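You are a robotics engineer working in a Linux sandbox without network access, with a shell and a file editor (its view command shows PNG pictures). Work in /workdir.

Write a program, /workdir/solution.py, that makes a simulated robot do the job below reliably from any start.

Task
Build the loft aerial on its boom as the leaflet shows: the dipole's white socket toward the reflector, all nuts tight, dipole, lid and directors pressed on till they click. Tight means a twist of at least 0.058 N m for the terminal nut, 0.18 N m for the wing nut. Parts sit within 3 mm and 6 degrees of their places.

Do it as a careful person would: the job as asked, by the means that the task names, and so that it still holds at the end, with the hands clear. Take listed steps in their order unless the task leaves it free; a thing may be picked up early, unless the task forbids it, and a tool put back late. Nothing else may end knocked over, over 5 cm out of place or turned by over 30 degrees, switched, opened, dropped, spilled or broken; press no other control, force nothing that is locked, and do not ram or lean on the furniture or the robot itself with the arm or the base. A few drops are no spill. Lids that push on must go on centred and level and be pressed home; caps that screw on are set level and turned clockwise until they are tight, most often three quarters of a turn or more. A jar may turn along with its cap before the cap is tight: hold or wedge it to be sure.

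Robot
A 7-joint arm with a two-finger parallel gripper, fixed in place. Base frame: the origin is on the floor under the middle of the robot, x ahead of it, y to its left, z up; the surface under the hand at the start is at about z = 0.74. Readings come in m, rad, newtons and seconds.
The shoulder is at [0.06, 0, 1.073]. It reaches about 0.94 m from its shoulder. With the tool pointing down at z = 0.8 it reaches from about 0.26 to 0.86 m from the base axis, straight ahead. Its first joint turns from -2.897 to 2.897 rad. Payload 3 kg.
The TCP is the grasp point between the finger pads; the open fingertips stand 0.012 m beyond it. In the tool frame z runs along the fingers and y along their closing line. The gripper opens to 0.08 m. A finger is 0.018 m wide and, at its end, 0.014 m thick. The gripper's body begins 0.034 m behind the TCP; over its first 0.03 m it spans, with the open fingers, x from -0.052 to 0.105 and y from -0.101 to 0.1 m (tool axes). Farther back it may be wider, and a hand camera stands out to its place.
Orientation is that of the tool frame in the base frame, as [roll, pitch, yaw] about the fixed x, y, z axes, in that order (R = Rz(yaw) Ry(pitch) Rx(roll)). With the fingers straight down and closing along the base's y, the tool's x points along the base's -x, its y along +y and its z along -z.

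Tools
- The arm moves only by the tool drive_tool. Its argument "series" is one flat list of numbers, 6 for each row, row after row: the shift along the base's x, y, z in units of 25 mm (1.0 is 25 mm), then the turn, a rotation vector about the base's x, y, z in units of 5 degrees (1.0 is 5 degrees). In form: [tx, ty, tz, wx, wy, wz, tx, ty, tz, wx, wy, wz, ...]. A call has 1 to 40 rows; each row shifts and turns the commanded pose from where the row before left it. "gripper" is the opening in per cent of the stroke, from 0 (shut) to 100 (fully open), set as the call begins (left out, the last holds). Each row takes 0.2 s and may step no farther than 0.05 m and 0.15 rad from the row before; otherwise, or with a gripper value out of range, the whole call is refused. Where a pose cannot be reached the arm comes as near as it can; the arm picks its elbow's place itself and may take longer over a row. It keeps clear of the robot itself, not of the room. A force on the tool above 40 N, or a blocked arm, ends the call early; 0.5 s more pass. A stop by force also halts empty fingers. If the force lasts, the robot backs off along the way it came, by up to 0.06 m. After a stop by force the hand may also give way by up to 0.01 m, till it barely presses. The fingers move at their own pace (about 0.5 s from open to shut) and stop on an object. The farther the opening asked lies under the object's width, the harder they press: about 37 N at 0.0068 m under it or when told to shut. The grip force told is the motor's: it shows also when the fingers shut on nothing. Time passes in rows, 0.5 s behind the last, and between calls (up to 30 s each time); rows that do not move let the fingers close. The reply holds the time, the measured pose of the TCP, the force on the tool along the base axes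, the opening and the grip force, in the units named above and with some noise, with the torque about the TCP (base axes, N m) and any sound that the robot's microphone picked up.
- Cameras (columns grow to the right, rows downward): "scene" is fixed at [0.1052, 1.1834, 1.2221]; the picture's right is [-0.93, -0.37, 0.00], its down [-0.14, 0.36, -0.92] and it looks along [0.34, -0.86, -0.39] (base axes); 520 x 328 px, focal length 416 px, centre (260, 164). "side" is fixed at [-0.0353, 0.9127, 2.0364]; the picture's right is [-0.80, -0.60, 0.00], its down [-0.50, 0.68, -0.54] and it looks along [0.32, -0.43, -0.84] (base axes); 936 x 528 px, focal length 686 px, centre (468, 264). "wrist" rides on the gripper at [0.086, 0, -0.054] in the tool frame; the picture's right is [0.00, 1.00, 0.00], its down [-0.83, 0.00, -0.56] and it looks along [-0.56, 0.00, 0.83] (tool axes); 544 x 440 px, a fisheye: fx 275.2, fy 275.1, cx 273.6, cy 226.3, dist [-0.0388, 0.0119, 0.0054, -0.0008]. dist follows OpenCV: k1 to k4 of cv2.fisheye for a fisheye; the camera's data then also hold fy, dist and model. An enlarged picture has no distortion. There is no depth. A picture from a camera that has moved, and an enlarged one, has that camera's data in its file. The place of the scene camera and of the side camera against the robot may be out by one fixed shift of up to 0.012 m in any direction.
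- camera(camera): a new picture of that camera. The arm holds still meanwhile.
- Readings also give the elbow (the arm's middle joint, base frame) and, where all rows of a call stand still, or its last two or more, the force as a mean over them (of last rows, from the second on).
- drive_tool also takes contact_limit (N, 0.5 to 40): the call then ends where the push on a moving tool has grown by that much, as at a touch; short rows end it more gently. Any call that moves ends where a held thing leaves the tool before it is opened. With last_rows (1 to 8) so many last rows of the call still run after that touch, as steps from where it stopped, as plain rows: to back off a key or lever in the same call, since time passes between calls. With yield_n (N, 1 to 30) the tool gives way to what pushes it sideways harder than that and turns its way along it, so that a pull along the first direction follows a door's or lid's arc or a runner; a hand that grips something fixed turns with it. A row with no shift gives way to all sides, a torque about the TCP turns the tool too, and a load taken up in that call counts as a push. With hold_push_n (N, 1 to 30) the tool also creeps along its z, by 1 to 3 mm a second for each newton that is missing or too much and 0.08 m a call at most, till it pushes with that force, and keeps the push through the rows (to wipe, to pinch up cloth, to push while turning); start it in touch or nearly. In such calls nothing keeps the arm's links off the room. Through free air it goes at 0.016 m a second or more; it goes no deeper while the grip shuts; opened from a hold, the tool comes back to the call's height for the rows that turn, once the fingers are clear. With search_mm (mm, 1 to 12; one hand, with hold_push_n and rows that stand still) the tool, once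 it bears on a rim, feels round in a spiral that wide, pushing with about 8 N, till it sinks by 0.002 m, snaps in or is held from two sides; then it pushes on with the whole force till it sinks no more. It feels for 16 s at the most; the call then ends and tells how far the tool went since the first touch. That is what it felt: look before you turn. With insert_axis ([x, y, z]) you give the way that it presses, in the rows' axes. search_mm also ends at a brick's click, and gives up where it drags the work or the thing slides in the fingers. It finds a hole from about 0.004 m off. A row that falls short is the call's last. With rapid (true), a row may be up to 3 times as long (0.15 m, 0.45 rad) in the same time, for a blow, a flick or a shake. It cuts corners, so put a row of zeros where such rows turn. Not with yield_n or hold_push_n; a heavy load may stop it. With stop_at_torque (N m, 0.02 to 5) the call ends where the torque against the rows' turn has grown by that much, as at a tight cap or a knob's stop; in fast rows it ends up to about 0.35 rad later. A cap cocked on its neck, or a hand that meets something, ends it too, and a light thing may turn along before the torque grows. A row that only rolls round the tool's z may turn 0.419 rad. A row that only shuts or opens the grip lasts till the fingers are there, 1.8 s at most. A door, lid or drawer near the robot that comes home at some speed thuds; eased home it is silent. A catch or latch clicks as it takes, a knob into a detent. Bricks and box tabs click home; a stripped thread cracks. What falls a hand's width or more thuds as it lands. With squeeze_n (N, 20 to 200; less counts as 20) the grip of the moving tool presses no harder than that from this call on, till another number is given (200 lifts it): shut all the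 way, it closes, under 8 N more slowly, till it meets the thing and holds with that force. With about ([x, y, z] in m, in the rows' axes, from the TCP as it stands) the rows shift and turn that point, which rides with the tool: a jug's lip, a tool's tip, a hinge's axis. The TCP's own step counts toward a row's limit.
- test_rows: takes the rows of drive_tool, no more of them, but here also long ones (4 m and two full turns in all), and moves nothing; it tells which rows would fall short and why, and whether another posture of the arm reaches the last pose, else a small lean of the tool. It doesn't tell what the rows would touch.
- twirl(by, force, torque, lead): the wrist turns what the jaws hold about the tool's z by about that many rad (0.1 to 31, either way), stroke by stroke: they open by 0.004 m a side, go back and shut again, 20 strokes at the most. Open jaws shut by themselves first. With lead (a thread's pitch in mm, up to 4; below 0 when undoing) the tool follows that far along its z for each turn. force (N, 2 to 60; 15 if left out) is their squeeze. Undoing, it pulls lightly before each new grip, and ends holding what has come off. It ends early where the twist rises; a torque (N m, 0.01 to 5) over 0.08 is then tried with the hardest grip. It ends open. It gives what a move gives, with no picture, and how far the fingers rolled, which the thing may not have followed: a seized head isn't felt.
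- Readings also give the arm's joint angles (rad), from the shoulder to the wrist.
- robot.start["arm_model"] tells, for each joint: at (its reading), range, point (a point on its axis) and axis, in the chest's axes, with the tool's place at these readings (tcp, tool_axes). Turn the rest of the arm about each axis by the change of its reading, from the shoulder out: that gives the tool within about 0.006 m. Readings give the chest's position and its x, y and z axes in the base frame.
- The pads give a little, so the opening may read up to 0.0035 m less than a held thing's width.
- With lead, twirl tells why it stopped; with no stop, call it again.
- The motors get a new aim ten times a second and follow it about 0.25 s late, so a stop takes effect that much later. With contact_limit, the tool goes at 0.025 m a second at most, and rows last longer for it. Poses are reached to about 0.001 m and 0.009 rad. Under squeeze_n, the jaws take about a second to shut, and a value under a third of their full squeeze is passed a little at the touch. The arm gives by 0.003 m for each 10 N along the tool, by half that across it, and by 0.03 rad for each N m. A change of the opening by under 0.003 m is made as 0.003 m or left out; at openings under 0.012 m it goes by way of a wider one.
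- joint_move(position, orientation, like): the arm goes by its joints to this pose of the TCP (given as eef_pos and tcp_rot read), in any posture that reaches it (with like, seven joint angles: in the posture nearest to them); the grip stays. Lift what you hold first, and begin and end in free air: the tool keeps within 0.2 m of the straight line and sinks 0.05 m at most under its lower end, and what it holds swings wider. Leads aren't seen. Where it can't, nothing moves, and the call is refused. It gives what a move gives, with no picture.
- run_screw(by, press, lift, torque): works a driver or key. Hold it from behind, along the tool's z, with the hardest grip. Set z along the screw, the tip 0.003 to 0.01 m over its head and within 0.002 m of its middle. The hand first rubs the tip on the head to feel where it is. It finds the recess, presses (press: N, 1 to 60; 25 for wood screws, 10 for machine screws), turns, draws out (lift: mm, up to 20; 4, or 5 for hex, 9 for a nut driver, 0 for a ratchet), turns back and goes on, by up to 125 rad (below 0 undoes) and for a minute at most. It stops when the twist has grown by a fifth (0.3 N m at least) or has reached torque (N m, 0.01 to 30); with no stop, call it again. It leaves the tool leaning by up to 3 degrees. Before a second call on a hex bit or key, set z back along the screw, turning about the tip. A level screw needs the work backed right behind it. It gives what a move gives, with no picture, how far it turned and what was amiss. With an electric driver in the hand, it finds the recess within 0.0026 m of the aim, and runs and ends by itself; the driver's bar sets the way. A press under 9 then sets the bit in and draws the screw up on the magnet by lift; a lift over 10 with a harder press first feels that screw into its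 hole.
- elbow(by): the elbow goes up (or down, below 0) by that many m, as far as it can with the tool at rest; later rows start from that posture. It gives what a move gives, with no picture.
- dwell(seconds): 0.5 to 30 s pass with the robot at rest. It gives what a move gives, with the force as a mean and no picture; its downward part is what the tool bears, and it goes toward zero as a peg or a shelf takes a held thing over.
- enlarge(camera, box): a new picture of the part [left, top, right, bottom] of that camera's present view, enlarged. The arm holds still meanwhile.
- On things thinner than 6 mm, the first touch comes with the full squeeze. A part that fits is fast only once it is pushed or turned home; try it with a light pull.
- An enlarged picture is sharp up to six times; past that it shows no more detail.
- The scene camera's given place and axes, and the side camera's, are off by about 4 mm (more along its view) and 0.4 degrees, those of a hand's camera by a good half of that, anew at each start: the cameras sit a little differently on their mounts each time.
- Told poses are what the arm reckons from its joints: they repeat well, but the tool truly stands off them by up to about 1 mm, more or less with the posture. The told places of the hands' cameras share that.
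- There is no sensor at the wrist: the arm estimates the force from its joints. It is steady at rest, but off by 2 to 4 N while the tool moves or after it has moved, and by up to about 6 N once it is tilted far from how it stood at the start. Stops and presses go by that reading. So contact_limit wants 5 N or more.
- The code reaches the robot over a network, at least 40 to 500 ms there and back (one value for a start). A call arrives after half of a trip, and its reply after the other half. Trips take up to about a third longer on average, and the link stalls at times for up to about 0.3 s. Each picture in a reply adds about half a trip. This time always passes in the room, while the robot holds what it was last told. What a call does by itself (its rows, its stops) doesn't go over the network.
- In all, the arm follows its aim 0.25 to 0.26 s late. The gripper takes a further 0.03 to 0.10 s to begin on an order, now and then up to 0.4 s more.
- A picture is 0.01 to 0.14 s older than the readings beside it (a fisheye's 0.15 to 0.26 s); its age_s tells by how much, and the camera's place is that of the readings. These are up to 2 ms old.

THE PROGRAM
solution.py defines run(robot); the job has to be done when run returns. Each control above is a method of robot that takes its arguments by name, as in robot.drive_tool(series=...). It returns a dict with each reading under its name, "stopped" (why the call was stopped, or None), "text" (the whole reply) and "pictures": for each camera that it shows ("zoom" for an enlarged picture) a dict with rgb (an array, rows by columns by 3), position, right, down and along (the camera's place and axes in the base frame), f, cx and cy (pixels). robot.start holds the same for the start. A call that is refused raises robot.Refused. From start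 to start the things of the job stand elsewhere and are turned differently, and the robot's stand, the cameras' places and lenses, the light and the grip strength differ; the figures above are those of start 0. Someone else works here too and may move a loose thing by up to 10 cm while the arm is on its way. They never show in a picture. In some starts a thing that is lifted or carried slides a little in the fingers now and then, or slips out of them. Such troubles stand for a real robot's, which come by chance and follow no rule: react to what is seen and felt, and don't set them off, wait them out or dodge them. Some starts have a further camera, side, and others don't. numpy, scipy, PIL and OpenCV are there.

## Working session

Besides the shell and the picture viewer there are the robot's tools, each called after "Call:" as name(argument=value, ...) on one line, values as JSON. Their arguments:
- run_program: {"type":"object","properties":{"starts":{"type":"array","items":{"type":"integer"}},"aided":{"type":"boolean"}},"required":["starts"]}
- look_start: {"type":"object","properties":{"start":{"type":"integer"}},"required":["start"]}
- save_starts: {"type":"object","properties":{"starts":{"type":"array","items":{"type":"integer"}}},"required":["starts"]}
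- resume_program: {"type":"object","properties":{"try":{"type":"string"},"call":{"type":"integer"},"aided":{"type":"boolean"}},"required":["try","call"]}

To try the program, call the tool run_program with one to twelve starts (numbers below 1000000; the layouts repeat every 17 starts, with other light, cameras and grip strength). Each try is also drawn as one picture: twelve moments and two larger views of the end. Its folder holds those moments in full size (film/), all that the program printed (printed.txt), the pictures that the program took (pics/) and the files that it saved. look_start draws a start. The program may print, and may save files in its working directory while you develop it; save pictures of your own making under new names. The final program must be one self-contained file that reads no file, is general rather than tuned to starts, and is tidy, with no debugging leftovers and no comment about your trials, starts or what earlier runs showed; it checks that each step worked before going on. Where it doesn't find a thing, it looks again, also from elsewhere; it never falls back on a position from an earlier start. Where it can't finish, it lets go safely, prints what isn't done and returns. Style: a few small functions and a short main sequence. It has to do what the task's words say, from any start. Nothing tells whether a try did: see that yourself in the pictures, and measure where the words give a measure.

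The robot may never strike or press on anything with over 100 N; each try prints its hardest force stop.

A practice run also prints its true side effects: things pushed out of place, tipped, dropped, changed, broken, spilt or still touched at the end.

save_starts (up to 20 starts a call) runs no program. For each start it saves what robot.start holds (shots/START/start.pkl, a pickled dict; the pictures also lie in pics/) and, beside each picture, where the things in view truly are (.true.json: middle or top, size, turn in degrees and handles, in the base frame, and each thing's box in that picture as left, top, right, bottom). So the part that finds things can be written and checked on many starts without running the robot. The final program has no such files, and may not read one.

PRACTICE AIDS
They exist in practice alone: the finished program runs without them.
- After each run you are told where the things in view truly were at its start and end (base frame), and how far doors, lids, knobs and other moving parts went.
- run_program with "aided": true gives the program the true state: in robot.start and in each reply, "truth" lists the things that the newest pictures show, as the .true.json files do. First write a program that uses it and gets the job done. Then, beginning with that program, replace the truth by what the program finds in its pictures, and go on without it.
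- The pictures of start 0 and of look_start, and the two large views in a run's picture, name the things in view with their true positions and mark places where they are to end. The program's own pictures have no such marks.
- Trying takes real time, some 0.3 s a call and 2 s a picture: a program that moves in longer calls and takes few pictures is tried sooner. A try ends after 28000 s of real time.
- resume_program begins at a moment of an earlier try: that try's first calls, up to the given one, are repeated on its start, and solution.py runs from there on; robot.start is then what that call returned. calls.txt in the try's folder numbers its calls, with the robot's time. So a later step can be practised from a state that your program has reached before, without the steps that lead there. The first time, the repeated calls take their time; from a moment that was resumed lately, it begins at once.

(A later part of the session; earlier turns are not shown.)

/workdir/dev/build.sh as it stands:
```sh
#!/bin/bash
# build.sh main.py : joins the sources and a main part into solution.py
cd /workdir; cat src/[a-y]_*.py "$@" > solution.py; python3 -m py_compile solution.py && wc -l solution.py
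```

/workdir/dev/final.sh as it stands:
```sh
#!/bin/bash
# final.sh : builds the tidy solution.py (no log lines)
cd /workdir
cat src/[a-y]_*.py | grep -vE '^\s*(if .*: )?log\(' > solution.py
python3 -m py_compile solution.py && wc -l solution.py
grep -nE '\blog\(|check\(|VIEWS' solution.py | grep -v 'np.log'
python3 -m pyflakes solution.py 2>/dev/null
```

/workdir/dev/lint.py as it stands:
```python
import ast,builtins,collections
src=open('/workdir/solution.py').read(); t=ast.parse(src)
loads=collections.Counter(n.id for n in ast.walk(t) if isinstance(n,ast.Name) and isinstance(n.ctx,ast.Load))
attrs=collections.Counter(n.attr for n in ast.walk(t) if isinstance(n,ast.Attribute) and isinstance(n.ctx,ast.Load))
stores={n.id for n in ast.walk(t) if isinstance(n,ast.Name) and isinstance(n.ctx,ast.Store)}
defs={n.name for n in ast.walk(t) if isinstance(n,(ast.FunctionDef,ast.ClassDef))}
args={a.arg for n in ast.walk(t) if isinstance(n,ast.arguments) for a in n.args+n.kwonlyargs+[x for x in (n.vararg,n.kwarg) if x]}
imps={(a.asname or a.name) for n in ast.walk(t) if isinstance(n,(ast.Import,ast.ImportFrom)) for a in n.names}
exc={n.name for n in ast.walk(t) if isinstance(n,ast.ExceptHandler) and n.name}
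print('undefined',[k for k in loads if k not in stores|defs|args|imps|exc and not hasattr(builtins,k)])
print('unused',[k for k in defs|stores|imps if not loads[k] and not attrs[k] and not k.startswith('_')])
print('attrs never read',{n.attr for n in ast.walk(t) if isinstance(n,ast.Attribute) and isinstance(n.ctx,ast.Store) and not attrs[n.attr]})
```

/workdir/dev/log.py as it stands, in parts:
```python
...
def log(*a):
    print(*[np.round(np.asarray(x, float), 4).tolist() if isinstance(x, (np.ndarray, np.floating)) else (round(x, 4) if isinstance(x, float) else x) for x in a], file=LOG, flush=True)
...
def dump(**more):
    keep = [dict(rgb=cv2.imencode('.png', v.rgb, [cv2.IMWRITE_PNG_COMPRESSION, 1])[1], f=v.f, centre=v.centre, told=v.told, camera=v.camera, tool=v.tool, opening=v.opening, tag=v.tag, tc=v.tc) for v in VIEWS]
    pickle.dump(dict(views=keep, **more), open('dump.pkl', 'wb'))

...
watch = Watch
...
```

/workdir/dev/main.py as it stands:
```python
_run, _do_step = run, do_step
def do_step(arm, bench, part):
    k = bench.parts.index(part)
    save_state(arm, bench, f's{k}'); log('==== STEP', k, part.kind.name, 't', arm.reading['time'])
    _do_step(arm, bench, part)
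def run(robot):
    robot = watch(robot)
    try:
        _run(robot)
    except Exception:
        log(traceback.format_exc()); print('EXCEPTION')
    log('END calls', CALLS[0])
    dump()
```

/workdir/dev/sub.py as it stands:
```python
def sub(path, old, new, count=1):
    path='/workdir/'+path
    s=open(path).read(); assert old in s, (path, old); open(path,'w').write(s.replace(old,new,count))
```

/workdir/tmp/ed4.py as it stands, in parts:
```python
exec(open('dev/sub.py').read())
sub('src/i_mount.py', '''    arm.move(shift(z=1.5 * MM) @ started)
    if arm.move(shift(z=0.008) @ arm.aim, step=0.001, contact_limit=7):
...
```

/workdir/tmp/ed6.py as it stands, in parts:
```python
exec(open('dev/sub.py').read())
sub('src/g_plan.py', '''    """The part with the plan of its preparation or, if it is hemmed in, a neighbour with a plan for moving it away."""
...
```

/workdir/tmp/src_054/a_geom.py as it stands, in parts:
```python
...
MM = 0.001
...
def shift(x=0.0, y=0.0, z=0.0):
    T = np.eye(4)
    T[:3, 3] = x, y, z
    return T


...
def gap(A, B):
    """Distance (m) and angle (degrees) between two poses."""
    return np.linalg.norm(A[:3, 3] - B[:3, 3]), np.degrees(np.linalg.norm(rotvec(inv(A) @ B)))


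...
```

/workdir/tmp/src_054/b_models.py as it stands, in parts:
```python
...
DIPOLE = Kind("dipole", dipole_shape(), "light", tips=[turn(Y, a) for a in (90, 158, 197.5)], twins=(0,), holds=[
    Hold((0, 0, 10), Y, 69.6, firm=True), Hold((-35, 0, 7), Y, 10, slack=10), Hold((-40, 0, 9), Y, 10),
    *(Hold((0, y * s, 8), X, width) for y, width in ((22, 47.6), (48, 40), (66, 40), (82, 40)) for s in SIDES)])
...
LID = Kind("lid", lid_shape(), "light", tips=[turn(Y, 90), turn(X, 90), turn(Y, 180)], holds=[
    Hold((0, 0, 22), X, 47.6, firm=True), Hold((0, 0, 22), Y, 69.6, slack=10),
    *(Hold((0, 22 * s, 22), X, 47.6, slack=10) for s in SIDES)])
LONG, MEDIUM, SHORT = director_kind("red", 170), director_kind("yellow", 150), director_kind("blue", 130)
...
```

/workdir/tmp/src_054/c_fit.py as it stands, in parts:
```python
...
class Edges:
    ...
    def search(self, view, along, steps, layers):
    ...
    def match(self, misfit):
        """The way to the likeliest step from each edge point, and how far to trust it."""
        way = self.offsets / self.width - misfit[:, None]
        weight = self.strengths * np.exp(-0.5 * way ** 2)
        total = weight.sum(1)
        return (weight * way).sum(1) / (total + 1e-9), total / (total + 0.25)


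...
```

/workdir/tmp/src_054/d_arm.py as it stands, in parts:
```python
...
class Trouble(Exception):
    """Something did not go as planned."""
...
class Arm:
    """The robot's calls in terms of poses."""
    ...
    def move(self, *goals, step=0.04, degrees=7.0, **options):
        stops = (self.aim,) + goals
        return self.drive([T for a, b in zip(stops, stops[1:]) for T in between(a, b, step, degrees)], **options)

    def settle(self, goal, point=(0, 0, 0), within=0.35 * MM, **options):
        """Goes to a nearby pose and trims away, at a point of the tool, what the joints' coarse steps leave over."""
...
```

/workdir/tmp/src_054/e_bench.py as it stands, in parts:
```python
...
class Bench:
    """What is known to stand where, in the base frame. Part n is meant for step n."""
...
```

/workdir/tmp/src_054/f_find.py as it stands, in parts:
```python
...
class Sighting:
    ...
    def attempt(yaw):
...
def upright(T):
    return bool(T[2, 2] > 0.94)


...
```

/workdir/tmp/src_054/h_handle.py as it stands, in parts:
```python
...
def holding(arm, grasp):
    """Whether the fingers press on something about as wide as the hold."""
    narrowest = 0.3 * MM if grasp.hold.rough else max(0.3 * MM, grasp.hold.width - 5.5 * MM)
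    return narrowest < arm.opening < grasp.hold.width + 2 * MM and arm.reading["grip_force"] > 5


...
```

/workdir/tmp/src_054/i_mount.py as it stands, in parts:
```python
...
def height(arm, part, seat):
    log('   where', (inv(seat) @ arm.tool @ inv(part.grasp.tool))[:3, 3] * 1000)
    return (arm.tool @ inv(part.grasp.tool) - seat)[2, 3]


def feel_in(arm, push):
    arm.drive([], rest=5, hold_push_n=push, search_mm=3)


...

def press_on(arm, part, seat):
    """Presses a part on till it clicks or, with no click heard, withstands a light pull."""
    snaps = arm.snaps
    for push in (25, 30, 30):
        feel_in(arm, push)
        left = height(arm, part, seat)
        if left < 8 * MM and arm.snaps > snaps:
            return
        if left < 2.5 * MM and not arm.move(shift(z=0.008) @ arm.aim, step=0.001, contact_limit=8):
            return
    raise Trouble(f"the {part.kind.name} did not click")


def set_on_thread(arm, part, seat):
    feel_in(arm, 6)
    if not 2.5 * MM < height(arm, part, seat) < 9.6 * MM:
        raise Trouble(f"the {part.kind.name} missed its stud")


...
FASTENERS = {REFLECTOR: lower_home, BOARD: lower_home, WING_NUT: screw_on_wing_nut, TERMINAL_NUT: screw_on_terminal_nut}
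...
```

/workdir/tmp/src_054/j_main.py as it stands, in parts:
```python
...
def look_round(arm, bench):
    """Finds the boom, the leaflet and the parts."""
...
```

```bash
cd /workdir && cp tmp/final_054.py solution.py; grep -E "PART|\|" runs/056_start311/printed.txt | head -22 | cut -c1-250; grep -c snap runs/056_start311/printed.txt
```

```text
PART yellow director
0 snap 6.6s left 1.3 went [-0.0004, 0.0, -0.0011] F [1.6, 0.3, 1.5] | pull free=False dz 0.0 - stopped in row 5 | 0.0/-2 0.0/-2 0.0/-5 0.1/-8 0.1/-11 0.1/-12 0.1/-15 7.8/-2pop 7.8/-1
6 snap 7.4s left 1.6 went [-0.0001, 0.0004, -0.0011] F [2.4, 1.6, 0.7] | 0.0/-0 0.0/-3 0.0/-6 0.0/-7 0.0/-10 0.0/-13 0.0/-16 0.0/-16 7.9/-1pop
12 snap 2.7s left 1.4 went [0.0, 0.0006, -0.01] F [2.0, 3.1, -0.5] | pull free=False dz 0.0 - stopped in row 5 | 0.0/-2 0.0/-2 0.0/-5 0.0/-8 0.0/-11 0.0/-12 0.0/-15 7.7/-2pop 7.7/-1
18 snap 8.1s left 1.1 went [0.0, 0.0005, -0.0011] F [2.1, 0.4, 2.6] | 0.0/2 0.0/-1 0.0/-5 0.0/-5 0.0/-8 0.0/-11 0.0/-11 0.0/-14 7.5/-0pop
24 snap 5.9s left 1.0 went [0.0, -0.0003, -0.0011] F [1.1, 0.1, 1.0] | pull free=False dz 0.0 - stopped in row 5 | 0.0/-3 0.0/-3 0.0/-6 0.0/-9 0.0/-12 0.0/-12 0.0/-15 0.0/-18 0.0/-19
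30 snap 6.5s left 0.8 went [-0.0004, -0.0001, -0.0011] F [1.3, 1.8, 2.0] | 0.0/1 0.0/-1 0.0/-4 0.0/-7 0.0/-8 0.1/-11 0.1/-14 0.1/-14 0.1/-17
36 snap 7.8s left 0.6 went [0.0003, 0.0, -0.0011] F [0.3, -0.3, 2.6] | pull free=False dz 0.0 - stopped in row 5 | 0.0/-1 0.0/-1 0.0/-4 0.0/-7 0.0/-10 0.0/-11 0.0/-14 0.1/-17 0.1/-17
PART yellow director
0 snap 6.5s left 1.6 went [-0.0006, 0.0002, -0.0018] F [1.6, 2.2, 0.7] | pull free=False dz 0.0 - stopped in row 5 | 0.0/-3 0.0/-3 0.0/-6 0.0/-9 0.0/-12 0.0/-13 0.0/-15 6.6/-2pop 6.5/2
6 snap 3.1s left -0.7 went [0.0006, 0.0009, -0.012] F [2.4, 3.7, 2.3] | 0.0/2 0.0/-1 0.0/-4 0.0/-5 0.0/-7 0.0/-11 0.0/-14 0.0/-14 6.5/-1pop
7 - 3.3s left 4.2 went [0.002, 0.0003, -0.0075] F [1.7, 0.1, 4.8] | NOSNAP dwell - again snap dz -5.2 | -5.2/-0 -5.2/-3 -5.2/-6 -5.2/-6 -5.2/-9 -5.2/-12 -5.2/-13 -5.2/-16 2.9/-1pop
12 snap 7.7s left -1.3 went [0.0001, 0.0006, -0.0011] F [1.0, -0.7, 1.1] | pull free=False dz 0.0 - stopped in row 5 | 0.0/-3 0.0/-3 0.0/-6 0.0/-9 0.0/-12 0.0/-12 0.1/-15 0.1/-18 0.1/-19
18 snap 8.6s left -1.3 went [0.0006, 0.0004, -0.0011] F [0.2, 1.9, 3.9] | 0.0/3 0.0/0 0.0/-3 0.0/-3 0.1/-6 0.1/-9 0.1/-10 0.1/-13 8.0/-1pop
24 snap 8.5s left -1.2 went [0.0007, 0.0004, -0.0015] F [0.3, 0.5, 2.1] | pull free=False dz 0.0 - stopped in row 6 | 0.0/-2 0.0/-2 0.0/-4 0.0/-7 0.0/-7 0.0/-10 0.0/-13 0.1/-16 0.1/-16
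28 - 3.7s left 3.3 went [0.0003, 0.003, -0.007] F [0.8, 1.0, 1.8] | NOSNAP dwell - | 1.0/0 1.0/-0 2.1/-0 2.9/-1 2.9/-1 3.7/-1 4.9/-1 5.8/-1 5.8/-1
30 snap 3.6s left -1.7 went [0.0021, 0.0008, -0.0118] F [1.3, 1.8, 2.3] | 0.0/2 0.0/-1 0.1/-4 0.1/-5 0.1/-7 0.1/-11 0.1/-11 0.1/-14 0.1/-17
33 - 4.1s left 3.3 went [-0.0008, 0.0029, -0.0071] F [2.8, 0.8, 4.2] | NOSNAP dwell - again snap dz -4.7 | -4.7/1 -4.6/-2 -4.6/-5 -4.6/-6 -4.6/-8 -4.6/-12 -4.6/-12 -4.6/-15 3.4/2pop
36 snap 3.3s left -1.3 went [0.0002, 0.0005, -0.0038] F [1.9, 2.5, 1.9] | pull free=False dz 0.0 - stopped in row 5 | 0.0/-2 0.0/-3 0.0/-6 0.0/-9 0.0/-12 0.0/-12 0.0/-15 7.9/-3pop 7.9/-1
37 - 3.3s left 3.6 went [0.0026, -0.0003, -0.0072] F [1.3, 0.8, 2.2] | NOSNAP dwell - again - dz -5.3 | -5.2/1 -3.7/0 -2.8/0 -2.8/0 -2.0/0 -1.0/0 -0.1/1 -0.1/1 0.9/0
39 - 1.0s left 10.5 went None F [-0.3, 3.0, -2.4] | NOSNAP dwell - again snap dz -12.0 | -12.0/1 -12.0/-2 -12.0/-5 -12.0/-5 -12.0/-8 -12.0/-11 -12.0/-12 -12.0/-15 -12.0/-18
78
```

```bash
cd /workdir && python - <<'EOF'
exec(open('dev/sub.py').read())
s=open('src/i_mount.py').read()
a=s.index('def press_on('); b=s.index('def set_on_thread(')
s=s[:a]+'''def withstands_pull(arm):
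    """Pulls lightly at the held part, and eases off again if it does not come up."""
    pressed = arm.tool
    arm.move(shift(z=3.5 * MM) @ arm.aim, step=0.001, rest=2)
    fast = gap(arm.tool, pressed)[0] < 0.5 * MM and arm.reading["contact_force"][2] < -4
    log('   pull', (arm.tool - pressed)[2, 3] * 1000, arm.reading["contact_force"], fast)
    if fast:
        arm.move(shift(z=-3.5 * MM) @ arm.aim)
    return fast


def press_on(arm, part, seat):
    """Presses a part on till it clicks. One that goes down with no click is drawn up and pressed
    anew, unless it proves to be fast."""
    for push in (25, 30, 30, 30, 30):
        snaps = arm.snaps
        feel_in(arm, push)
        left = height(arm, part, seat)
        if (left < 8 * MM and arm.snaps > snaps) or (left < 3.5 * MM and withstands_pull(arm)):
            return
    raise Trouble(f"the {part.kind.name} did not click")


'''+s[b:]
open('src/i_mount.py','w').write(s)
EOF
cat > dev/seats.py <<'EOF'
import glob,re,collections,numpy as np
D=collections.defaultdict(list); TW=[]
for f in sorted(glob.glob('/workdir/runs/0[3-9]*/log.txt')):
    L=open(f).read().split('\n'); run=f.split('/')[-2]; tw=[]
    for l in L:
        if l.startswith('MOUNT'): tw=[]
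        if ' twirl ' in l: tw.append(l)
        m=re.match(r'seated \d+ (.*?) (\d\.\d+) .*true d \[([^\]]*)\] tilt (\d+)',l)
        if m:
            d=np.array(eval(m[3])); D[m[1].split()[-1] if 'director' in m[1] else m[1]].append((-d[2],int(m[4]),run))
            if m[1]=='terminal nut' and tw: TW.append((-d[2],run,tw)); tw=[]
for k,v in D.items():
    z=np.array([x[0] for x in v]); print(k,len(v),dict(sorted(collections.Counter(z.round(1).tolist()).items())),'tilts',dict(collections.Counter(x[1] for x in v)))
pat=collections.Counter()
for z,run,tw in TW:
    seq=[(abs(float(re.search(r"fingers rolled: ([-\d.]+)",l)[1])),'twist' in l.split(' w ')[1],float(re.search(r'Tz (\S+)',l)[1])) for l in tw]
    pat[' '.join(('T' if t else '-')+('0' if r<0.3 else 's' if r<3 else 'L') for r,t,_ in seq)]+=1
for k,v in pat.most_common(): print(v,k)
print(*[re.sub(r' p \[.*?Tz',' Tz',l)[:330] for l in TW[-1][2]],sep='\n')
EOF
python dev/seats.py
```

```text
reflector 84 {-0.6: 4, -0.5: 15, -0.4: 47, -0.3: 13, -0.2: 5} tilts {0: 84}
wing nut 77 {0.5: 6, 0.6: 37, 0.7: 26, 0.8: 4, 0.9: 4} tilts {0: 77}
dipole 74 {-0.6: 4, -0.5: 11, -0.4: 42, -0.3: 12, -0.2: 5} tilts {0: 74}
matching board 70 {-0.4: 1, -0.3: 8, -0.2: 41, -0.1: 13, 0.0: 7} tilts {0: 70}
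terminal nut 113 {-0.3: 8, -0.2: 18, -0.1: 63, -0.0: 18, 0.1: 6} tilts {0: 113}
lid 58 {-0.6: 1, -0.5: 8, -0.4: 33, -0.3: 9, -0.2: 7} tilts {0: 58}
director 321 {0.1: 31, 0.2: 151, 0.3: 87, 0.4: 28, 0.5: 14, 1.2: 6, 1.3: 4} tilts {0: 321}
41 -L TL T0 -s
31 -L -L T0 T0
16 -L TL T0 T0
5 -L -L T0 -s
4 -L TL Ts T0 T0
4 -L -L Ts T0 -s
4 -L -L Ts T0 T0
4 -L TL Ts T0 -s
2 -L -L Ts Ts T0 -s
1 -L -L TL Ts Ts T0
1 -L -L Ts Ts T0 T0
   > 1595.5 twirl {'by': 20, 'force': 20, 'torque': 0.08, 'lead': 0.65} Tz -0.06 w 0.022 0.1  ['fingers rolled: 19.024', 'strokes: 7']
   > 1662.6 twirl {'by': 20, 'force': 20, 'torque': 0.08, 'lead': 0.65} Tz 0.24 w 0.0216 0.0  ['fingers rolled: 18.85', 'strokes: 7']
   > 1681.8 twirl {'by': 20, 'force': 20, 'torque': 0.08, 'lead': 0.65} Tz -0.01 w 0.0216 0.0 the twist at the wrist rose to the torque asked for ['fingers rolled: 0.209', 'strokes: 2', 'stopped: the twist at the wrist rose to the torque asked for']
   > 1693.2 twirl {'by': 0.5, 'force': 20, 'torque': 0.11} Tz 0.07 w 0.0216 0.0 the twist at the wrist rose to the torque asked for ['fingers rolled: 0.035', 'strokes: 2', 'stopped: the twist at the wrist rose to the torque asked for']
```

```bash
cd /workdir && grep -l "crack" runs/*/log.txt | wc -l; cat > dev/p_click2.py <<'EOF'
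PRESSES = []
_feel = feel_in
def feel_in(arm, push):
    n = arm.snaps; _feel(arm, push); PRESSES.append((push, arm.snaps > n, round(arm.tool[2, 3] * 1000, 1)))
def run(robot):
    robot = watch(robot)
    arm, bench = Arm(robot), Bench()
    look_round(arm, bench)
    rng = np.random.default_rng(2)
    def cycles(arm, part, seat):
        above, good = shift(z=0.012) @ seat @ part.grasp.tool, 0
        count = {DIPOLE: 14, LID: 6}.get(part.kind, 36)
        for n in range(count):
            if n:
                arm.move(shift(z=0.012 - height(arm, part, seat)) @ arm.aim, step=0.002)
                if not holding(arm, part.grasp) or height(arm, part, seat) < 0.008: print('STUCK or LOST', n, arm.reading['contact_force']); arm.move(shift(z=-0.01) @ arm.aim, contact_limit=20); return
                arm.settle(shift(*rng.normal(0, 0.5 * MM, 2)) @ above, contact_limit=8)
            PRESSES.clear()
            try: press_on(arm, part, seat); ok = 'accepted'
            except Trouble: ok = 'REFUSED'
            fast = withstands_pull(arm); good += fast and ok == 'accepted'
            if len(PRESSES) > 1 or not fast: print(n, ok, 'fast', fast, PRESSES)
        print(part.kind.name, good, 'of', count)
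    for kind in (LONG, MEDIUM, SHORT, DIPOLE, LID): FASTENERS[kind] = cycles
    for part in [bench.parts[2], bench.parts[6]] + [p for p in bench.parts[7:] if upright(p.pose)][:3]:
        for _ in range(4):
            if not part.mounted: attempt(advance, arm, bench, part)
    dump()
EOF
bash dev/build.sh dev/log.py dev/p_click2.py
```

```text
0
2253 solution.py
```

Call:
run_program(starts=[316], aided=true)

```text
start 316: the program ran to its end; ended at 2057 s after 1152 calls; force stops 0; side effects: none; picture: runs/057_start316/film.png
truly, at the start (base frame, m): matching board middle [0.398, 0.57, 0.747], turned -17.0 degrees; reflector screen middle [-0.06, 0.82, 0.785], turned 115.0 degrees; long director middle [0.505, 0.169, 0.754], turned 25.0 degrees; long director middle [0.753, 0.382, 0.75], turned 149.0 degrees; medium director middle [0.452, 0.026, 0.75], turned -123.0 degrees; medium director middle [0.499, 0.281, 0.754], turned 46.0 degrees; short director middle [0.451, 0.464, 0.75], turned -40.0 degrees; short director middle [0.592, 0.265, 0.754], turned 43.0 degrees; short director middle [0.278, 0.253, 0.75], turned 102.0 degrees; folded dipole middle [0.052, 0.691, 0.758], turned 122.0 degrees; terminal nut middle [0.332, 0.145, 0.747], turned 129.0 degrees; terminal nut middle [0.291, 0.39, 0.747], turned 115.0 degrees; junction lid middle [0.266, 0.604, 0.755], turned 129.0 degrees; wing nut middle [0.249, 0.438, 0.747], turned 111.0 degrees; aerial leaflet middle [0.51, 0.684, 0.873], turned -43.0 degrees
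truly, at the end (base frame, m): matching board middle [0.398, 0.57, 0.747], turned -17.0 degrees; reflector screen middle [-0.06, 0.82, 0.785], turned 115.0 degrees; long director middle [0.209, 0.527, 0.823], turned -45.0 degrees; long director middle [0.753, 0.382, 0.75], turned 149.0 degrees; medium director middle [0.452, 0.026, 0.75], turned -123.0 degrees; medium director middle [0.279, 0.456, 0.823], turned 135.0 degrees; short director middle [0.451, 0.464, 0.75], turned -40.0 degrees; short director middle [0.35, 0.385, 0.823], turned -45.0 degrees; short director middle [0.278, 0.253, 0.75], turned 102.0 degrees; folded dipole middle [0.161, 0.574, 0.826], turned -45.0 degrees; terminal nut middle [0.332, 0.145, 0.747], turned 129.0 degrees; terminal nut middle [0.291, 0.39, 0.747], turned 115.0 degrees; junction lid middle [0.166, 0.569, 0.847], turned 135.0 degrees; wing nut middle [0.249, 0.438, 0.747], turned 111.0 degrees; aerial leaflet middle [0.51, 0.684, 0.873], turned -43.0 degrees
13 accepted fast True [(25, False, np.float64(832.0)), (30, True, np.float64(830.9))]
dipole 14 of 14
lid 6 of 6
red director 36 of 36
yellow director 36 of 36
7 accepted fast True [(25, False, np.float64(833.4)), (30, True, np.float64(833.4))]
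blue director 36 of 36
```

```bash
cd /workdir && python - <<'EOF'
import glob,re,collections
C=collections.Counter()
for f in sorted(glob.glob('/workdir/runs/0[4-5]*/log.txt')):
    n=0; ctx=''
    for l in open(f):
        if l.startswith(('MOUNT','PREP','RAKE','LEVEL')): ctx=' '.join(l.split()[:3])
        m=re.search(r'stops so far: (\d+), the hardest at (\d+)',l)
        if m and int(m[1])>n:
            n=int(m[1]); C[(ctx,re.search(r'(\w+ \{[^}]*\})',l)[1][:70],re.sub(r'\d+','N',(re.search(r' w \S+ \S+ (.{0,60})',l)[1])))]+=1
for k,v in C.most_common(14): print(v,k)
EOF
bash dev/final.sh; awk 'length>120{print FILENAME": "FNR": "length}' solution.py; python dev/lint.py; cp solution.py tmp/final_058.py; rm -rf tmp/src_058; cp -r src tmp/src_058
```

```text
2 ('MOUNT yellow director', "drive_tool {'series': 5, 'hold_push_n': 25, 'search_mm': 3}", 'stopped in row N: the force on the tool passed its limit at ')
1 ('PREP matching board', "drive_tool {'series': 4, 'gripper': 0.0, 'squeeze_n': 60}", 'stopped in row N: the force on the tool passed its limit at ')
1 ('PREP lid hold', "drive_tool {'series': 9}", 'stopped in row N: the force on the tool passed its limit at ')
1 ('MOUNT wing nut', "drive_tool {'series': 5, 'hold_push_n': 6, 'search_mm': 3}", 'stopped in row N: the force on the tool passed its limit at ')
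1 ('PREP wing nut', "drive_tool {'series': 4, 'gripper': 0.0, 'squeeze_n': 60}", 'stopped in row N: the force on the tool passed its limit at ')
1 ('PREP wing nut', "drive_tool {'series': 2}", 'stopped in row N: the force on the tool passed its limit at ')
1 ('', "drive_tool {'series': 8, 'contact_limit': 25}", 'stopped in row N: the force on the tool passed its limit at ')
1 ('RAKE matching board', "drive_tool {'series': 13, 'contact_limit': 6}", 'stopped in row N: the force on the tool passed its limit at')
2137 solution.py
undefined []
unused []
attrs never read set()
```

Call:
run_program(starts=[322,323,324,325,326,327,328,329,330,331,332,333])

```text
start 322: the program ran to its end; ended at 2400 s after 1084 calls; force stops 0; side effects: none; picture: runs/058_start322/film.png
truly, at the start (base frame, m): matching board middle [0.469, 0.365, 0.747], turned 56.0 degrees; reflector screen middle [0.451, 0.73, 0.785], turned 94.0 degrees; long director middle [0.396, -0.098, 0.754], turned -10.0 degrees; long director middle [0.65, -0.082, 0.75], turned -80.0 degrees; medium director middle [0.466, -0.183, 0.75], turned -175.0 degrees; medium director middle [0.489, 0.046, 0.75], turned -174.0 degrees; short director middle [0.354, 0.295, 0.75], turned 109.0 degrees; short director middle [0.57, 0.12, 0.75], turned -7.0 degrees; short director middle [0.285, -0.133, 0.75], turned -96.0 degrees; folded dipole middle [0.469, 0.591, 0.758], turned -85.0 degrees; terminal nut middle [0.276, 0.037, 0.747], turned -79.0 degrees; terminal nut middle [0.368, 0.16, 0.747], turned 170.0 degrees; junction lid middle [0.476, 0.277, 0.755], turned -74.0 degrees; wing nut middle [0.252, 0.385, 0.747], turned 32.0 degrees; aerial leaflet middle [0.734, 0.291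, 0.873], turned -93.0 degrees
truly, at the end (base frame, m): matching board middle [0.421, 0.385, 0.843], turned 90.0 degrees; reflector screen middle [0.42, 0.478, 0.825], turned -90.0 degrees; long director middle [0.42, 0.325, 0.823], turned -90.0 degrees; long director middle [0.42, 0.275, 0.823], turned 90.0 degrees; medium director middle [0.42, 0.175, 0.823], turned 90.0 degrees; medium director middle [0.42, 0.225, 0.823], turned 90.0 degrees; short director middle [0.42, 0.125, 0.823], turned -90.0 degrees; short director middle [0.42, 0.025, 0.823], turned 90.0 degrees; short director middle [0.42, 0.075, 0.823], turned -90.0 degrees; folded dipole middle [0.42, 0.392, 0.826], turned -90.0 degrees; terminal nut middle [0.401, 0.385, 0.847], turned -89.0 degrees; terminal nut middle [0.439, 0.385, 0.847], turned 134.0 degrees; junction lid middle [0.42, 0.385, 0.847], turned -90.0 degrees; wing nut middle [0.42, 0.465, 0.832], turned -134.0 degrees; aerial leaflet middle [0.734, 0.291, 0.873], turned -93.0 degrees
Starting again: there is no clear way for the hand.
The aerial is built.

start 323: the program ran to its end; ended at 2666 s after 1129 calls; force stops 0; side effects: none; picture: runs/058_start323/film.png
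truly, at the start (base frame, m): matching board middle [0.544, 0.032, 0.747], turned -45.0 degrees; reflector screen middle [0.462, 0.713, 0.785], turned -107.0 degrees; long director middle [0.391, -0.052, 0.75], turned -16.0 degrees; long director middle [0.733, 0.018, 0.75], turned -90.0 degrees; medium director middle [0.249, -0.042, 0.75], turned 173.0 degrees; medium director middle [0.459, -0.124, 0.754], turned 1.0 degrees; short director middle [0.302, -0.142, 0.754], turned -3.0 degrees; short director middle [0.607, -0.085, 0.754], turned -7.0 degrees; short director middle [0.317, 0.117, 0.75], turned 36.0 degrees; folded dipole middle [0.399, 0.481, 0.758], turned -28.0 degrees; terminal nut middle [0.5, 0.134, 0.747], turned 5.0 degrees; terminal nut middle [0.459, 0.262, 0.747], turned 123.0 degrees; junction lid middle [0.312, 0.272, 0.755], turned -29.0 degrees; wing nut middle [0.534, 0.407, 0.747], turned -113.0 degrees
truly, at the end (base frame, m): matching board middle [0.421, 0.385, 0.843], turned 90.0 degrees; reflector screen middle [0.42, 0.479, 0.825], turned -90.0 degrees; long director middle [0.42, 0.275, 0.823], turned -90.0 degrees; long director middle [0.42, 0.325, 0.823], turned 90.0 degrees; medium director middle [0.42, 0.175, 0.823], turned -90.0 degrees; medium director middle [0.42, 0.225, 0.823], turned -90.0 degrees; short director middle [0.42, 0.125, 0.823], turned -90.0 degrees; short director middle [0.42, 0.075, 0.823], turned 89.0 degrees; short director middle [0.42, 0.025, 0.823], turned 90.0 degrees; folded dipole middle [0.42, 0.392, 0.826], turned -90.0 degrees; terminal nut middle [0.401, 0.385, 0.847], turned -58.0 degrees; junction lid middle [0.42, 0.385, 0.847], turned -90.0 degrees; wing nut middle [0.42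, 0.465, 0.832], turned -144.0 degrees; aerial leaflet middle [0.687, 0.34, 0.873], turned -95.0 degrees
Starting again: the wing nut has shifted in the fingers.
Starting again: a move fell short (stopped in row 7: the held thing left the tool).
Starting again: a move fell short (stopped in row 25: the held thing left the tool).
The aerial is built.

start 324: the program ran to its end; ended at 2028 s after 935 calls; force stops 0; side effects: none; picture: runs/058_start324/film.png
truly, at the start (base frame, m): matching board middle [0.354, 0.51, 0.747], turned -43.0 degrees; reflector screen middle [0.107, 0.833, 0.785], turned 136.0 degrees; long director middle [0.54, 0.386, 0.75], turned 156.0 degrees; long director middle [0.695, 0.307, 0.754], turned 51.0 degrees; medium director middle [0.559, 0.245, 0.75], turned -46.0 degrees; medium director middle [0.702, 0.45, 0.75], turned -142.0 degrees; short director middle [0.468, 0.114, 0.754], turned 60.0 degrees; short director middle [0.63, 0.173, 0.75], turned 62.0 degrees; short director middle [0.296, 0.388, 0.75], turned -90.0 degrees; folded dipole middle [0.166, 0.715, 0.758], turned 126.0 degrees; terminal nut middle [0.378, 0.212, 0.747], turned -96.0 degrees; terminal nut middle [0.289, 0.267, 0.747], turned 10.0 degrees; junction lid middle [0.29, 0.61, 0.755], turned -176.0 degrees; wing nut middle [0.101, 0.451, 0.747], turned 52.0 degrees
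truly, at the end (base frame, m): matching board middle [0.237, 0.568, 0.843], turned 135.0 degrees; reflector screen middle [0.171, 0.635, 0.825], turned -45.0 degrees; long director middle [0.279, 0.527, 0.823], turned -45.0 degrees; long director middle [0.315, 0.491, 0.823], turned 135.0 degrees; medium director middle [0.35, 0.456, 0.823], turned 135.0 degrees; medium director middle [0.385, 0.421, 0.823], turned -45.0 degrees; short director middle [0.421, 0.385, 0.823], turned -45.0 degrees; short director middle [0.456, 0.35, 0.823], turned 135.0 degrees; short director middle [0.491, 0.315, 0.823], turned 135.0 degrees; folded dipole middle [0.232, 0.574, 0.826], turned -45.0 degrees; terminal nut middle [0.223, 0.556, 0.847], turned -141.0 degrees; terminal nut middle [0.25, 0.583, 0.847], turned 166.0 degrees; junction lid middle [0.237, 0.569, 0.847], turned 135.0 degrees; wing nut middle [0.18, 0.626, 0.832], turned -98.0 degrees; aerial leaflet middle [0.524, 0.722, 0.873], turned -45.0 degrees
The aerial is built.

start 325: the program ran to its end; ended at 2345 s after 987 calls; force stops 0; side effects: none; picture: runs/058_start325/film.png
truly, at the start (base frame, m): matching board middle [0.417, 0.592, 0.747], turned -107.0 degrees; reflector screen middle [-0.066, 0.815, 0.785], turned 142.0 degrees; long director middle [0.293, 0.369, 0.75], turned -114.0 degrees; long director middle [0.632, 0.354, 0.75], turned 51.0 degrees; medium director middle [0.477, 0.302, 0.75], turned -40.0 degrees; medium director middle [0.633, 0.241, 0.754], turned 48.0 degrees; short director middle [0.534, 0.179, 0.75], turned -124.0 degrees; short director middle [0.645, 0.288, 0.754], turned 45.0 degrees; short director middle [0.781, 0.497, 0.75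], turned 86.0 degrees; folded dipole middle [0.149, 0.757, 0.758], turned 138.0 degrees; terminal nut middle [0.404, 0.477, 0.747], turned -133.0 degrees; terminal nut middle [0.455, 0.45, 0.747], turned 93.0 degrees; junction lid middle [0.284, 0.696, 0.755], turned 132.0 degrees; wing nut middle [0.153, 0.41, 0.747], turned 161.0 degrees
truly, at the end (base frame, m): matching board middle [0.237, 0.57, 0.843], turned 135.0 degrees; reflector screen middle [0.171, 0.635, 0.825], turned -45.0 degrees; long director middle [0.315, 0.491, 0.823], turned -45.0 degrees; long director middle [0.279, 0.527, 0.823], turned -45.0 degrees; medium director middle [0.35, 0.456, 0.823], turned -45.0 degrees; medium director middle [0.385, 0.421, 0.823], turned -45.0 degrees; short director middle [0.456, 0.35, 0.823], turned -45.0 degrees; short director middle [0.491, 0.315, 0.823], turned -45.0 degrees; short director middle [0.421, 0.385, 0.823], turned 135.0 degrees; folded dipole middle [0.232, 0.574, 0.826], turned -45.0 degrees; terminal nut middle [0.223, 0.556, 0.847], turned -65.0 degrees; junction lid middle [0.237, 0.569, 0.847], turned -45.0 degrees; wing nut middle [0.18, 0.626, 0.832], turned 73.0 degrees; aerial leaflet middle [0.54, 0.72, 0.873], turned -34.0 degrees
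Starting again: the terminal nut is not where it was.
The aerial is built.

start 326: the program ran to its end; ended at 2782 s after 1101 calls; force stops 0; side effects: none; picture: runs/058_start326/film.png
truly, at the start (base frame, m): matching board middle [0.37, 0.529, 0.747], turned 139.0 degrees; reflector screen middle [0.081, 0.827, 0.785], turned -63.0 degrees; long director middle [0.624, 0.08, 0.75], turned -135.0 degrees; long director middle [0.722, 0.407, 0.75], turned -5.0 degrees; medium director middle [0.454, 0.193, 0.75], turned -41.0 degrees; medium director middle [0.709, 0.246, 0.75], turned -141.0 degrees; short director middle [0.264, 0.304, 0.75], turned -83.0 degrees; short director middle [0.494, 0.408, 0.75], turned -108.0 degrees; short director middle [0.597, -0.012, 0.75], turned -147.0 degrees; folded dipole middle [0.079, 0.606, 0.758], turned -61.0 degrees; terminal nut middle [0.127, 0.458, 0.747], turned -92.0 degrees; terminal nut middle [0.531, 0.053, 0.747], turned 140.0 degrees; junction lid middle [0.214, 0.403, 0.755], turned 146.0 degrees; wing nut middle [0.35, 0.63, 0.747], turned -87.0 degrees
truly, at the end (base frame, m): matching board middle [0.238, 0.499, 0.843], turned 135.0 degrees; reflector screen middle [0.171, 0.565, 0.825], turned -45.0 degrees; long director middle [0.279, 0.456, 0.823], turned 135.0 degrees; long director middle [0.315, 0.421, 0.823], turned 135.0 degrees; medium director middle [0.35, 0.385, 0.823], turned -45.0 degrees; medium director middle [0.385, 0.35, 0.823], turned -45.0 degrees; short director middle [0.491, 0.244, 0.823], turned 135.0 degrees; short director middle [0.456, 0.279, 0.823], turned -46.0 degrees; short director middle [0.421, 0.315, 0.823], turned -45.0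 degrees; folded dipole middle [0.232, 0.503, 0.826], turned -45.0 degrees; terminal nut middle [0.223, 0.485, 0.847], turned 139.0 degrees; terminal nut middle [0.25, 0.512, 0.847], turned -29.0 degrees; junction lid middle [0.237, 0.499, 0.847], turned 135.0 degrees; wing nut middle [0.18, 0.555, 0.832], turned -96.0 degrees; aerial leaflet middle [0.528, 0.653, 0.873], turned -48.0 degrees
Starting again: the terminal nut is not where it was.
Starting again: the robot refused a move (it found no way there; nothing moved).
Starting again: the robot refused a move (it found no way there; nothing moved).
Starting again: there is no clear way for the hand.
The aerial is built.

start 327: the program ran to its end; ended at 2346 s after 1016 calls; force stops 0; side effects: none; picture: runs/058_start327/film.png
truly, at the start (base frame, m): matching board middle [0.407, 0.51, 0.747], turned -69.0 degrees; reflector screen middle [-0.04, 0.802, 0.785], turned 144.0 degrees; long director middle [0.596, 0.267, 0.754], turned 69.0 degrees; long director middle [0.471, 0.132, 0.75], turned -135.0 degrees; medium director middle [0.315, 0.267, 0.75], turned 37.0 degrees; medium director middle [0.567, 0.174, 0.75], turned 50.0 degrees; short director middle [0.43, 0.328, 0.754], turned 77.0 degrees; short director middle [0.677, 0.495, 0.75], turned -153.0 degrees; short director middle [0.351, 0.544, 0.75], turned 132.0 degrees; folded dipole middle [0.267, 0.691, 0.758], turned -125.0 degrees; terminal nut middle [0.202, 0.382, 0.747], turned -176.0 degrees; terminal nut middle [0.25, 0.527, 0.747], turned 94.0 degrees; junction lid middle [0.282, 0.411, 0.755], turned -154.0 degrees; wing nut middle [0.021, 0.587, 0.747], turned -161.0 degrees
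truly, at the end (base frame, m): matching board middle [0.202, 0.605, 0.843], turned -45.0 degrees; reflector screen middle [0.135, 0.671, 0.825], turned -45.0 degrees; long director middle [0.244, 0.562, 0.823], turned 135.0 degrees; long director middle [0.279, 0.527, 0.823], turned -46.0 degrees; medium director middle [0.314, 0.492, 0.823], turned -45.0 degrees; medium director middle [0.35, 0.456, 0.823], turned 135.0 degrees; short director middle [0.385, 0.421, 0.823], turned -45.0 degrees; short director middle [0.456, 0.35, 0.823], turned -45.0 degrees; short director middle [0.421, 0.386, 0.823], turned 135.0 degrees; folded dipole middle [0.196, 0.61, 0.826], turned -45.0 degrees; terminal nut middle [0.215, 0.618, 0.847], turned -99.0 degrees; terminal nut middle [0.188, 0.591, 0.847], turned -106.0 degrees; junction lid middle [0.201, 0.605, 0.847], turned -45.0 degrees; wing nut middle [0.145, 0.661, 0.832], turned 88.0 degrees
Starting again: the blue director is not where it was.
The aerial is built.

start 328: the program ran to its end; ended at 2171 s after 1137 calls; force stops 0; side effects: none; picture: runs/058_start328/film.png
truly, at the start (base frame, m): matching board middle [0.33, 0.56, 0.747], turned -15.0 degrees; reflector screen middle [-0.025, 0.671, 0.785], turned 47.0 degrees; long director middle [0.571, 0.116, 0.75], turned 55.0 degrees; long director middle [0.746, 0.324, 0.75], turned 178.0 degrees; medium director middle [0.485, 0.066, 0.754], turned 51.0 degrees; medium director middle [0.621, 0.247, 0.754], turned 29.0 degrees; short director middle [0.468, 0.24, 0.75], turned -44.0 degrees; short director middle [0.622, 0.413, 0.75], turned -26.0 degrees; short director middle [0.367, 0.304, 0.75], turned -74.0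 degrees; folded dipole middle [0.173, 0.778, 0.758], turned -61.0 degrees; terminal nut middle [0.258, 0.338, 0.747], turned 103.0 degrees; terminal nut middle [0.372, 0.464, 0.747], turned -131.0 degrees; junction lid middle [0.315, 0.424, 0.755], turned -125.0 degrees; wing nut middle [0.108, 0.539, 0.747], turned 69.0 degrees
truly, at the end (base frame, m): 
Starting again: a move fell short (the held thing left the tool).
Starting again: the terminal nut has shifted in the fingers.
Starting again: the terminal nut missed its stud.
Starting again: a move fell short (stopped in row 4: the held thing left the tool).
Starting again: the terminal nut has shifted in the fingers.
Starting again: the terminal nut missed its stud.
Starting again: the terminal nut has shifted in the fingers.
Starting again: the terminal nut missed its stud.
Starting again: a move fell short (stopped in row 3: the held thing left the tool).
Starting again: a move fell short (stopped in row 38: the held thing left the tool).
Starting again: the terminal nut has shifted in the fingers.
Starting again: the terminal nut has shifted in the fingers.
Starting again: the terminal nut did not come up with the hand.
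Starting again: the terminal nut has shifted in the fingers.
Starting again: the terminal nut has shifted in the fingers.
Starting again: the terminal nut missed its stud.
Starting again: the terminal nut missed its stud.
Starting again: the terminal nut missed its stud.
Stopped: the terminal nut could not be mounted. Not mounted: terminal nut, terminal nut, lid, red director, red director, yellow director, yellow director, blue director, blue director, blue director.

start 329: the program ran to its end; ended at 2342 s after 1026 calls; force stops 0; side effects: none; picture: runs/058_start329/film.png
truly, at the start (base frame, m): matching board middle [0.415, 0.031, 0.747], turned -98.0 degrees; reflector screen middle [0.648, 0.531, 0.785], turned -98.0 degrees; long director middle [0.649, 0.047, 0.75], turned 31.0 degrees; long director middle [0.628, -0.316, 0.75], turned 1.0 degrees; medium director middle [0.4, -0.368, 0.75], turned 178.0 degrees; medium director middle [0.516, -0.321, 0.75], turned -3.0 degrees; short director middle [0.459, -0.331, 0.754], turned -2.0 degrees; short director middle [0.784, -0.221, 0.75], turned -124.0 degrees; short director middle [0.407, -0.175, 0.75], turned 176.0 degrees; folded dipole middle [0.644, 0.267, 0.758], turned 27.0 degrees; terminal nut middle [0.48, -0.124, 0.747], turned 121.0 degrees; terminal nut middle [0.651, -0.127, 0.747], turned -93.0 degrees; junction lid middle [0.429, 0.131, 0.755], turned 138.0 degrees; wing nut middle [0.474, 0.382, 0.747], turned 58.0 degrees
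truly, at the end (base frame, m): matching board middle [0.569, 0.184, 0.843], turned -90.0 degrees; reflector screen middle [0.57, 0.278, 0.825], turned -90.0 degrees; long director middle [0.57, 0.125, 0.823], turned 90.0 degrees; long director middle [0.57, 0.075, 0.823], turned 90.0 degrees; medium director middle [0.57, -0.025, 0.823], turned 90.0 degrees; medium director middle [0.57, 0.025, 0.823], turned 89.0 degrees; short director middle [0.57, -0.125, 0.823], turned 90.0 degrees; short director middle [0.57, -0.075, 0.823], turned -90.0 degrees; short director middle [0.57, -0.175, 0.823], turned 90.0 degrees; folded dipole middle [0.57, 0.192, 0.826], turned -90.0 degrees; terminal nut middle [0.589, 0.185, 0.847], turned 96.0 degrees; terminal nut middle [0.551, 0.185, 0.847], turned 150.0 degrees; junction lid middle [0.57, 0.185, 0.847], turned 90.0 degrees; wing nut middle [0.57, 0.265, 0.832], turned 23.0 degrees
Starting again: the reflector is not where it was.
The aerial is built.

start 330: the program ran to its end; ended at 2720 s after 1095 calls; force stops 0; side effects: none; picture: runs/058_start330/film.png
truly, at the start (base frame, m): matching board middle [0.442, 0.209, 0.747], turned -156.0 degrees; reflector screen middle [0.271, 0.706, 0.785], turned -21.0 degrees; long director middle [0.556, 0.014, 0.75], turned -140.0 degrees; long director middle [0.664, 0.223, 0.75], turned -131.0 degrees; medium director middle [0.593, -0.105, 0.75], turned 41.0 degrees; medium director middle [0.755, 0.003, 0.75], turned 33.0 degrees; short director middle [0.71, -0.054, 0.75], turned -144.0 degrees; short director middle [0.813, 0.034, 0.75], turned 46.0 degrees; short director middle [0.541, 0.174, 0.75], turned -39.0 degrees; folded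 dipole middle [0.268, 0.481, 0.758], turned 130.0 degrees; terminal nut middle [0.821, 0.157, 0.747], turned 109.0 degrees; terminal nut middle [0.581, 0.316, 0.747], turned -81.0 degrees; junction lid middle [0.463, 0.325, 0.755], turned -85.0 degrees; wing nut middle [0.449, 0.041, 0.747], turned 159.0 degrees; aerial leaflet middle [0.711, 0.422, 0.873], turned -45.0 degrees
truly, at the end (base frame, m): matching board middle [0.378, 0.357, 0.843], turned -45.0 degrees; reflector screen middle [0.313, 0.423, 0.825], turned -45.0 degrees; long director middle [0.421, 0.315, 0.823], turned -45.0 degrees; long director middle [0.456, 0.279, 0.823], turned -45.0 degrees; medium director middle [0.527, 0.209, 0.823], turned 135.0 degrees; medium director middle [0.491, 0.244, 0.823], turned 135.0 degrees; short director middle [0.598, 0.138, 0.823], turned 135.0 degrees; short director middle [0.633, 0.103, 0.823], turned 135.0 degrees; short director middle [0.562, 0.173, 0.823], turned -45.0 degrees; folded dipole middle [0.373, 0.362, 0.826], turned -45.0 degrees; terminal nut middle [0.365, 0.344, 0.847], turned 105.0 degrees; terminal nut middle [0.392, 0.371, 0.847], turned 82.0 degrees; junction lid middle [0.378, 0.357, 0.847], turned 135.0 degrees; wing nut middle [0.322, 0.414, 0.832], turned -99.0 degrees; aerial leaflet middle [0.711, 0.422, 0.873], turned -45.0 degrees
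Starting again: a move fell short (stopped in row 9: the held thing left the tool).
The aerial is built.

start 331: the program ran to its end; ended at 2347 s after 1082 calls; force stops 0; side effects: none; picture: runs/058_start331/film.png
truly, at the start (base frame, m): matching board middle [0.323, 0.602, 0.747], turned 74.0 degrees; reflector screen middle [-0.023, 0.831, 0.785], turned 154.0 degrees; long director middle [0.614, 0.141, 0.75], turned 165.0 degrees; long director middle [0.824, 0.354, 0.75], turned 115.0 degrees; medium director middle [0.456, 0.088, 0.75], turned 54.0 degrees; medium director middle [0.256, 0.446, 0.75], turned 9.0 degrees; short director middle [0.514, 0.221, 0.75], turned 139.0 degrees; short director middle [0.554, 0.384, 0.75], turned 151.0 degrees; short director middle [0.36, 0.283, 0.75], turned -155.0 degrees; folded dipole middle [0.051, 0.724, 0.758], turned 141.0 degrees; terminal nut middle [0.084, 0.506, 0.747], turned -14.0 degrees; terminal nut middle [0.488, 0.264, 0.747], turned 113.0 degrees; junction lid middle [0.214, 0.713, 0.755], turned 43.0 degrees; wing nut middle [0.093, 0.583, 0.747], turned -84.0 degrees
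truly, at the end (base frame, m): matching board middle [0.237, 0.57, 0.843], turned 135.0 degrees; reflector screen middle [0.171, 0.635, 0.825], turned -45.0 degrees; long director middle [0.314, 0.492, 0.823], turned 135.0 degrees; long director middle [0.279, 0.527, 0.823], turned -45.0 degrees; medium director middle [0.385, 0.421, 0.823], turned 135.0 degrees; medium director middle [0.35, 0.456, 0.823], turned 135.0 degrees; short director middle [0.421, 0.386, 0.823], turned 135.0 degrees; short director middle [0.456, 0.35, 0.823], turned -45.0 degrees; short director middle [0.491, 0.315, 0.823], turned 135.0 degrees; folded dipole middle [0.232, 0.574, 0.826], turned -45.0 degrees; terminal nut middle [0.223, 0.556, 0.847], turned -24.0 degrees; terminal nut middle [0.25, 0.583, 0.847], turned 17.0 degrees; junction lid middle [0.237, 0.569, 0.847], turned 135.0 degrees; wing nut middle [0.18, 0.626, 0.832], turned 69.0 degrees; aerial leaflet middle [0.55, 0.681, 0.873], turned -39.0 degrees
Starting again: the matching board is not where it was.
The aerial is built.

start 332: the program ran to its end; ended at 2124 s after 992 calls; force stops 0; side effects: none; picture: runs/058_start332/film.png
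truly, at the start (base frame, m): matching board middle [0.592, 0.094, 0.747], turned -68.0 degrees; reflector screen middle [0.474, 0.564, 0.785], turned -90.0 degrees; long director middle [0.516, -0.318, 0.75], turned -151.0 degrees; long director middle [0.657, -0.25, 0.75], turned -9.0 degrees; medium director middle [0.407, -0.268, 0.754], turned 6.0 degrees; medium director middle [0.592, -0.117, 0.75], turned -86.0 degrees; short director middle [0.59, -0.012, 0.75], turned 150.0 degrees; short director middle [0.608, -0.224, 0.754], turned 1.0 degrees; short director middle [0.409, -0.102, 0.75], turned -29.0 degrees; folded dipole middle [0.582, 0.383, 0.758], turned -161.0 degrees; terminal nut middle [0.442, 0.3, 0.747], turned 23.0 degrees; terminal nut middle [0.337, -0.079, 0.747], turned 84.0 degrees; junction lid middle [0.451, 0.097, 0.755], turned -108.0 degrees; wing nut middle [0.349, 0.25, 0.747], turned -9.0 degrees; fuse carton middle [0.365, 0.765, 0.751], turned -87.0 degrees; capacitor carton middle [0.44, 0.762, 0.755], turned -87.0 degrees
truly, at the end (base frame, m): matching board middle [0.521, 0.235, 0.843], turned -90.0 degrees; reflector screen middle [0.52, 0.328, 0.825], turned -90.0 degrees; long director middle [0.52, 0.125, 0.823], turned -90.0 degrees; long director middle [0.52, 0.175, 0.823], turned -90.0 degrees; medium director middle [0.52, 0.075, 0.823], turned 89.0 degrees; medium director middle [0.52, 0.025, 0.823], turned -90.0 degrees; short director middle [0.52, -0.125, 0.823], turned -90.0 degrees; short director middle [0.52, -0.075, 0.823], turned -90.0 degrees; short director middle [0.52, -0.025, 0.823], turned -90.0 degrees; folded dipole middle [0.52, 0.242, 0.826], turned -90.0 degrees; terminal nut middle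 [0.501, 0.235, 0.847], turned 132.0 degrees; terminal nut middle [0.539, 0.235, 0.847], turned 143.0 degrees; junction lid middle [0.52, 0.235, 0.847], turned 90.0 degrees; wing nut middle [0.52, 0.315, 0.832], turned -149.0 degrees; aerial leaflet middle [0.785, 0.082, 0.873], turned -91.0 degrees
The aerial is built.

start 333: the program ran to its end; ended at 2573 s after 982 calls; force stops 0; side effects: none; picture: runs/058_start333/film.png
truly, at the start (base frame, m): matching board middle [0.398, 0.57, 0.747], turned -17.0 degrees; reflector screen middle [-0.06, 0.82, 0.785], turned 115.0 degrees; long director middle [0.505, 0.169, 0.754], turned 25.0 degrees; long director middle [0.753, 0.382, 0.75], turned 149.0 degrees; medium director middle [0.452, 0.026, 0.75], turned -123.0 degrees; medium director middle [0.499, 0.281, 0.754], turned 46.0 degrees; short director middle [0.451, 0.464, 0.75], turned -40.0 degrees; short director middle [0.592, 0.265, 0.754], turned 43.0 degrees; short director middle [0.278, 0.253, 0.75], turned 102.0 degrees; folded dipole middle [0.052, 0.691, 0.758], turned 122.0 degrees; terminal nut middle [0.332, 0.145, 0.747], turned 129.0 degrees; terminal nut middle [0.291, 0.39, 0.747], turned 115.0 degrees; junction lid middle [0.266, 0.604, 0.755], turned 129.0 degrees; wing nut middle [0.249, 0.438, 0.747], turned 111.0 degrees
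truly, at the end (base frame, m): matching board middle [0.167, 0.569, 0.843], turned 135.0 degrees; reflector screen middle [0.1, 0.635, 0.825], turned -45.0 degrees; long director middle [0.209, 0.527, 0.823], turned -45.0 degrees; long director middle [0.244, 0.491, 0.823], turned -46.0 degrees; medium director middle [0.315, 0.421, 0.823], turned -45.0 degrees; medium director middle [0.279, 0.456, 0.823], turned 135.0 degrees; short director middle [0.421, 0.315, 0.823], turned -45.0 degrees; short director middle [0.35, 0.385, 0.823], turned -45.0 degrees; short director middle [0.385, 0.35, 0.823], turned 135.0 degrees; folded dipole middle [0.161, 0.574, 0.826], turned -45.0 degrees; terminal nut middle [0.153, 0.556, 0.847], turned -170.0 degrees; terminal nut middle [0.18, 0.583, 0.847], turned -138.0 degrees; junction lid middle [0.166, 0.569, 0.847], turned 134.0 degrees; wing nut middle [0.11, 0.626, 0.832], turned -111.0 degrees; aerial leaflet middle [0.51, 0.684, 0.873], turned -43.0 degrees
Starting again: a move fell short (stopped in row 1: the held thing left the tool).
The aerial is built.
```

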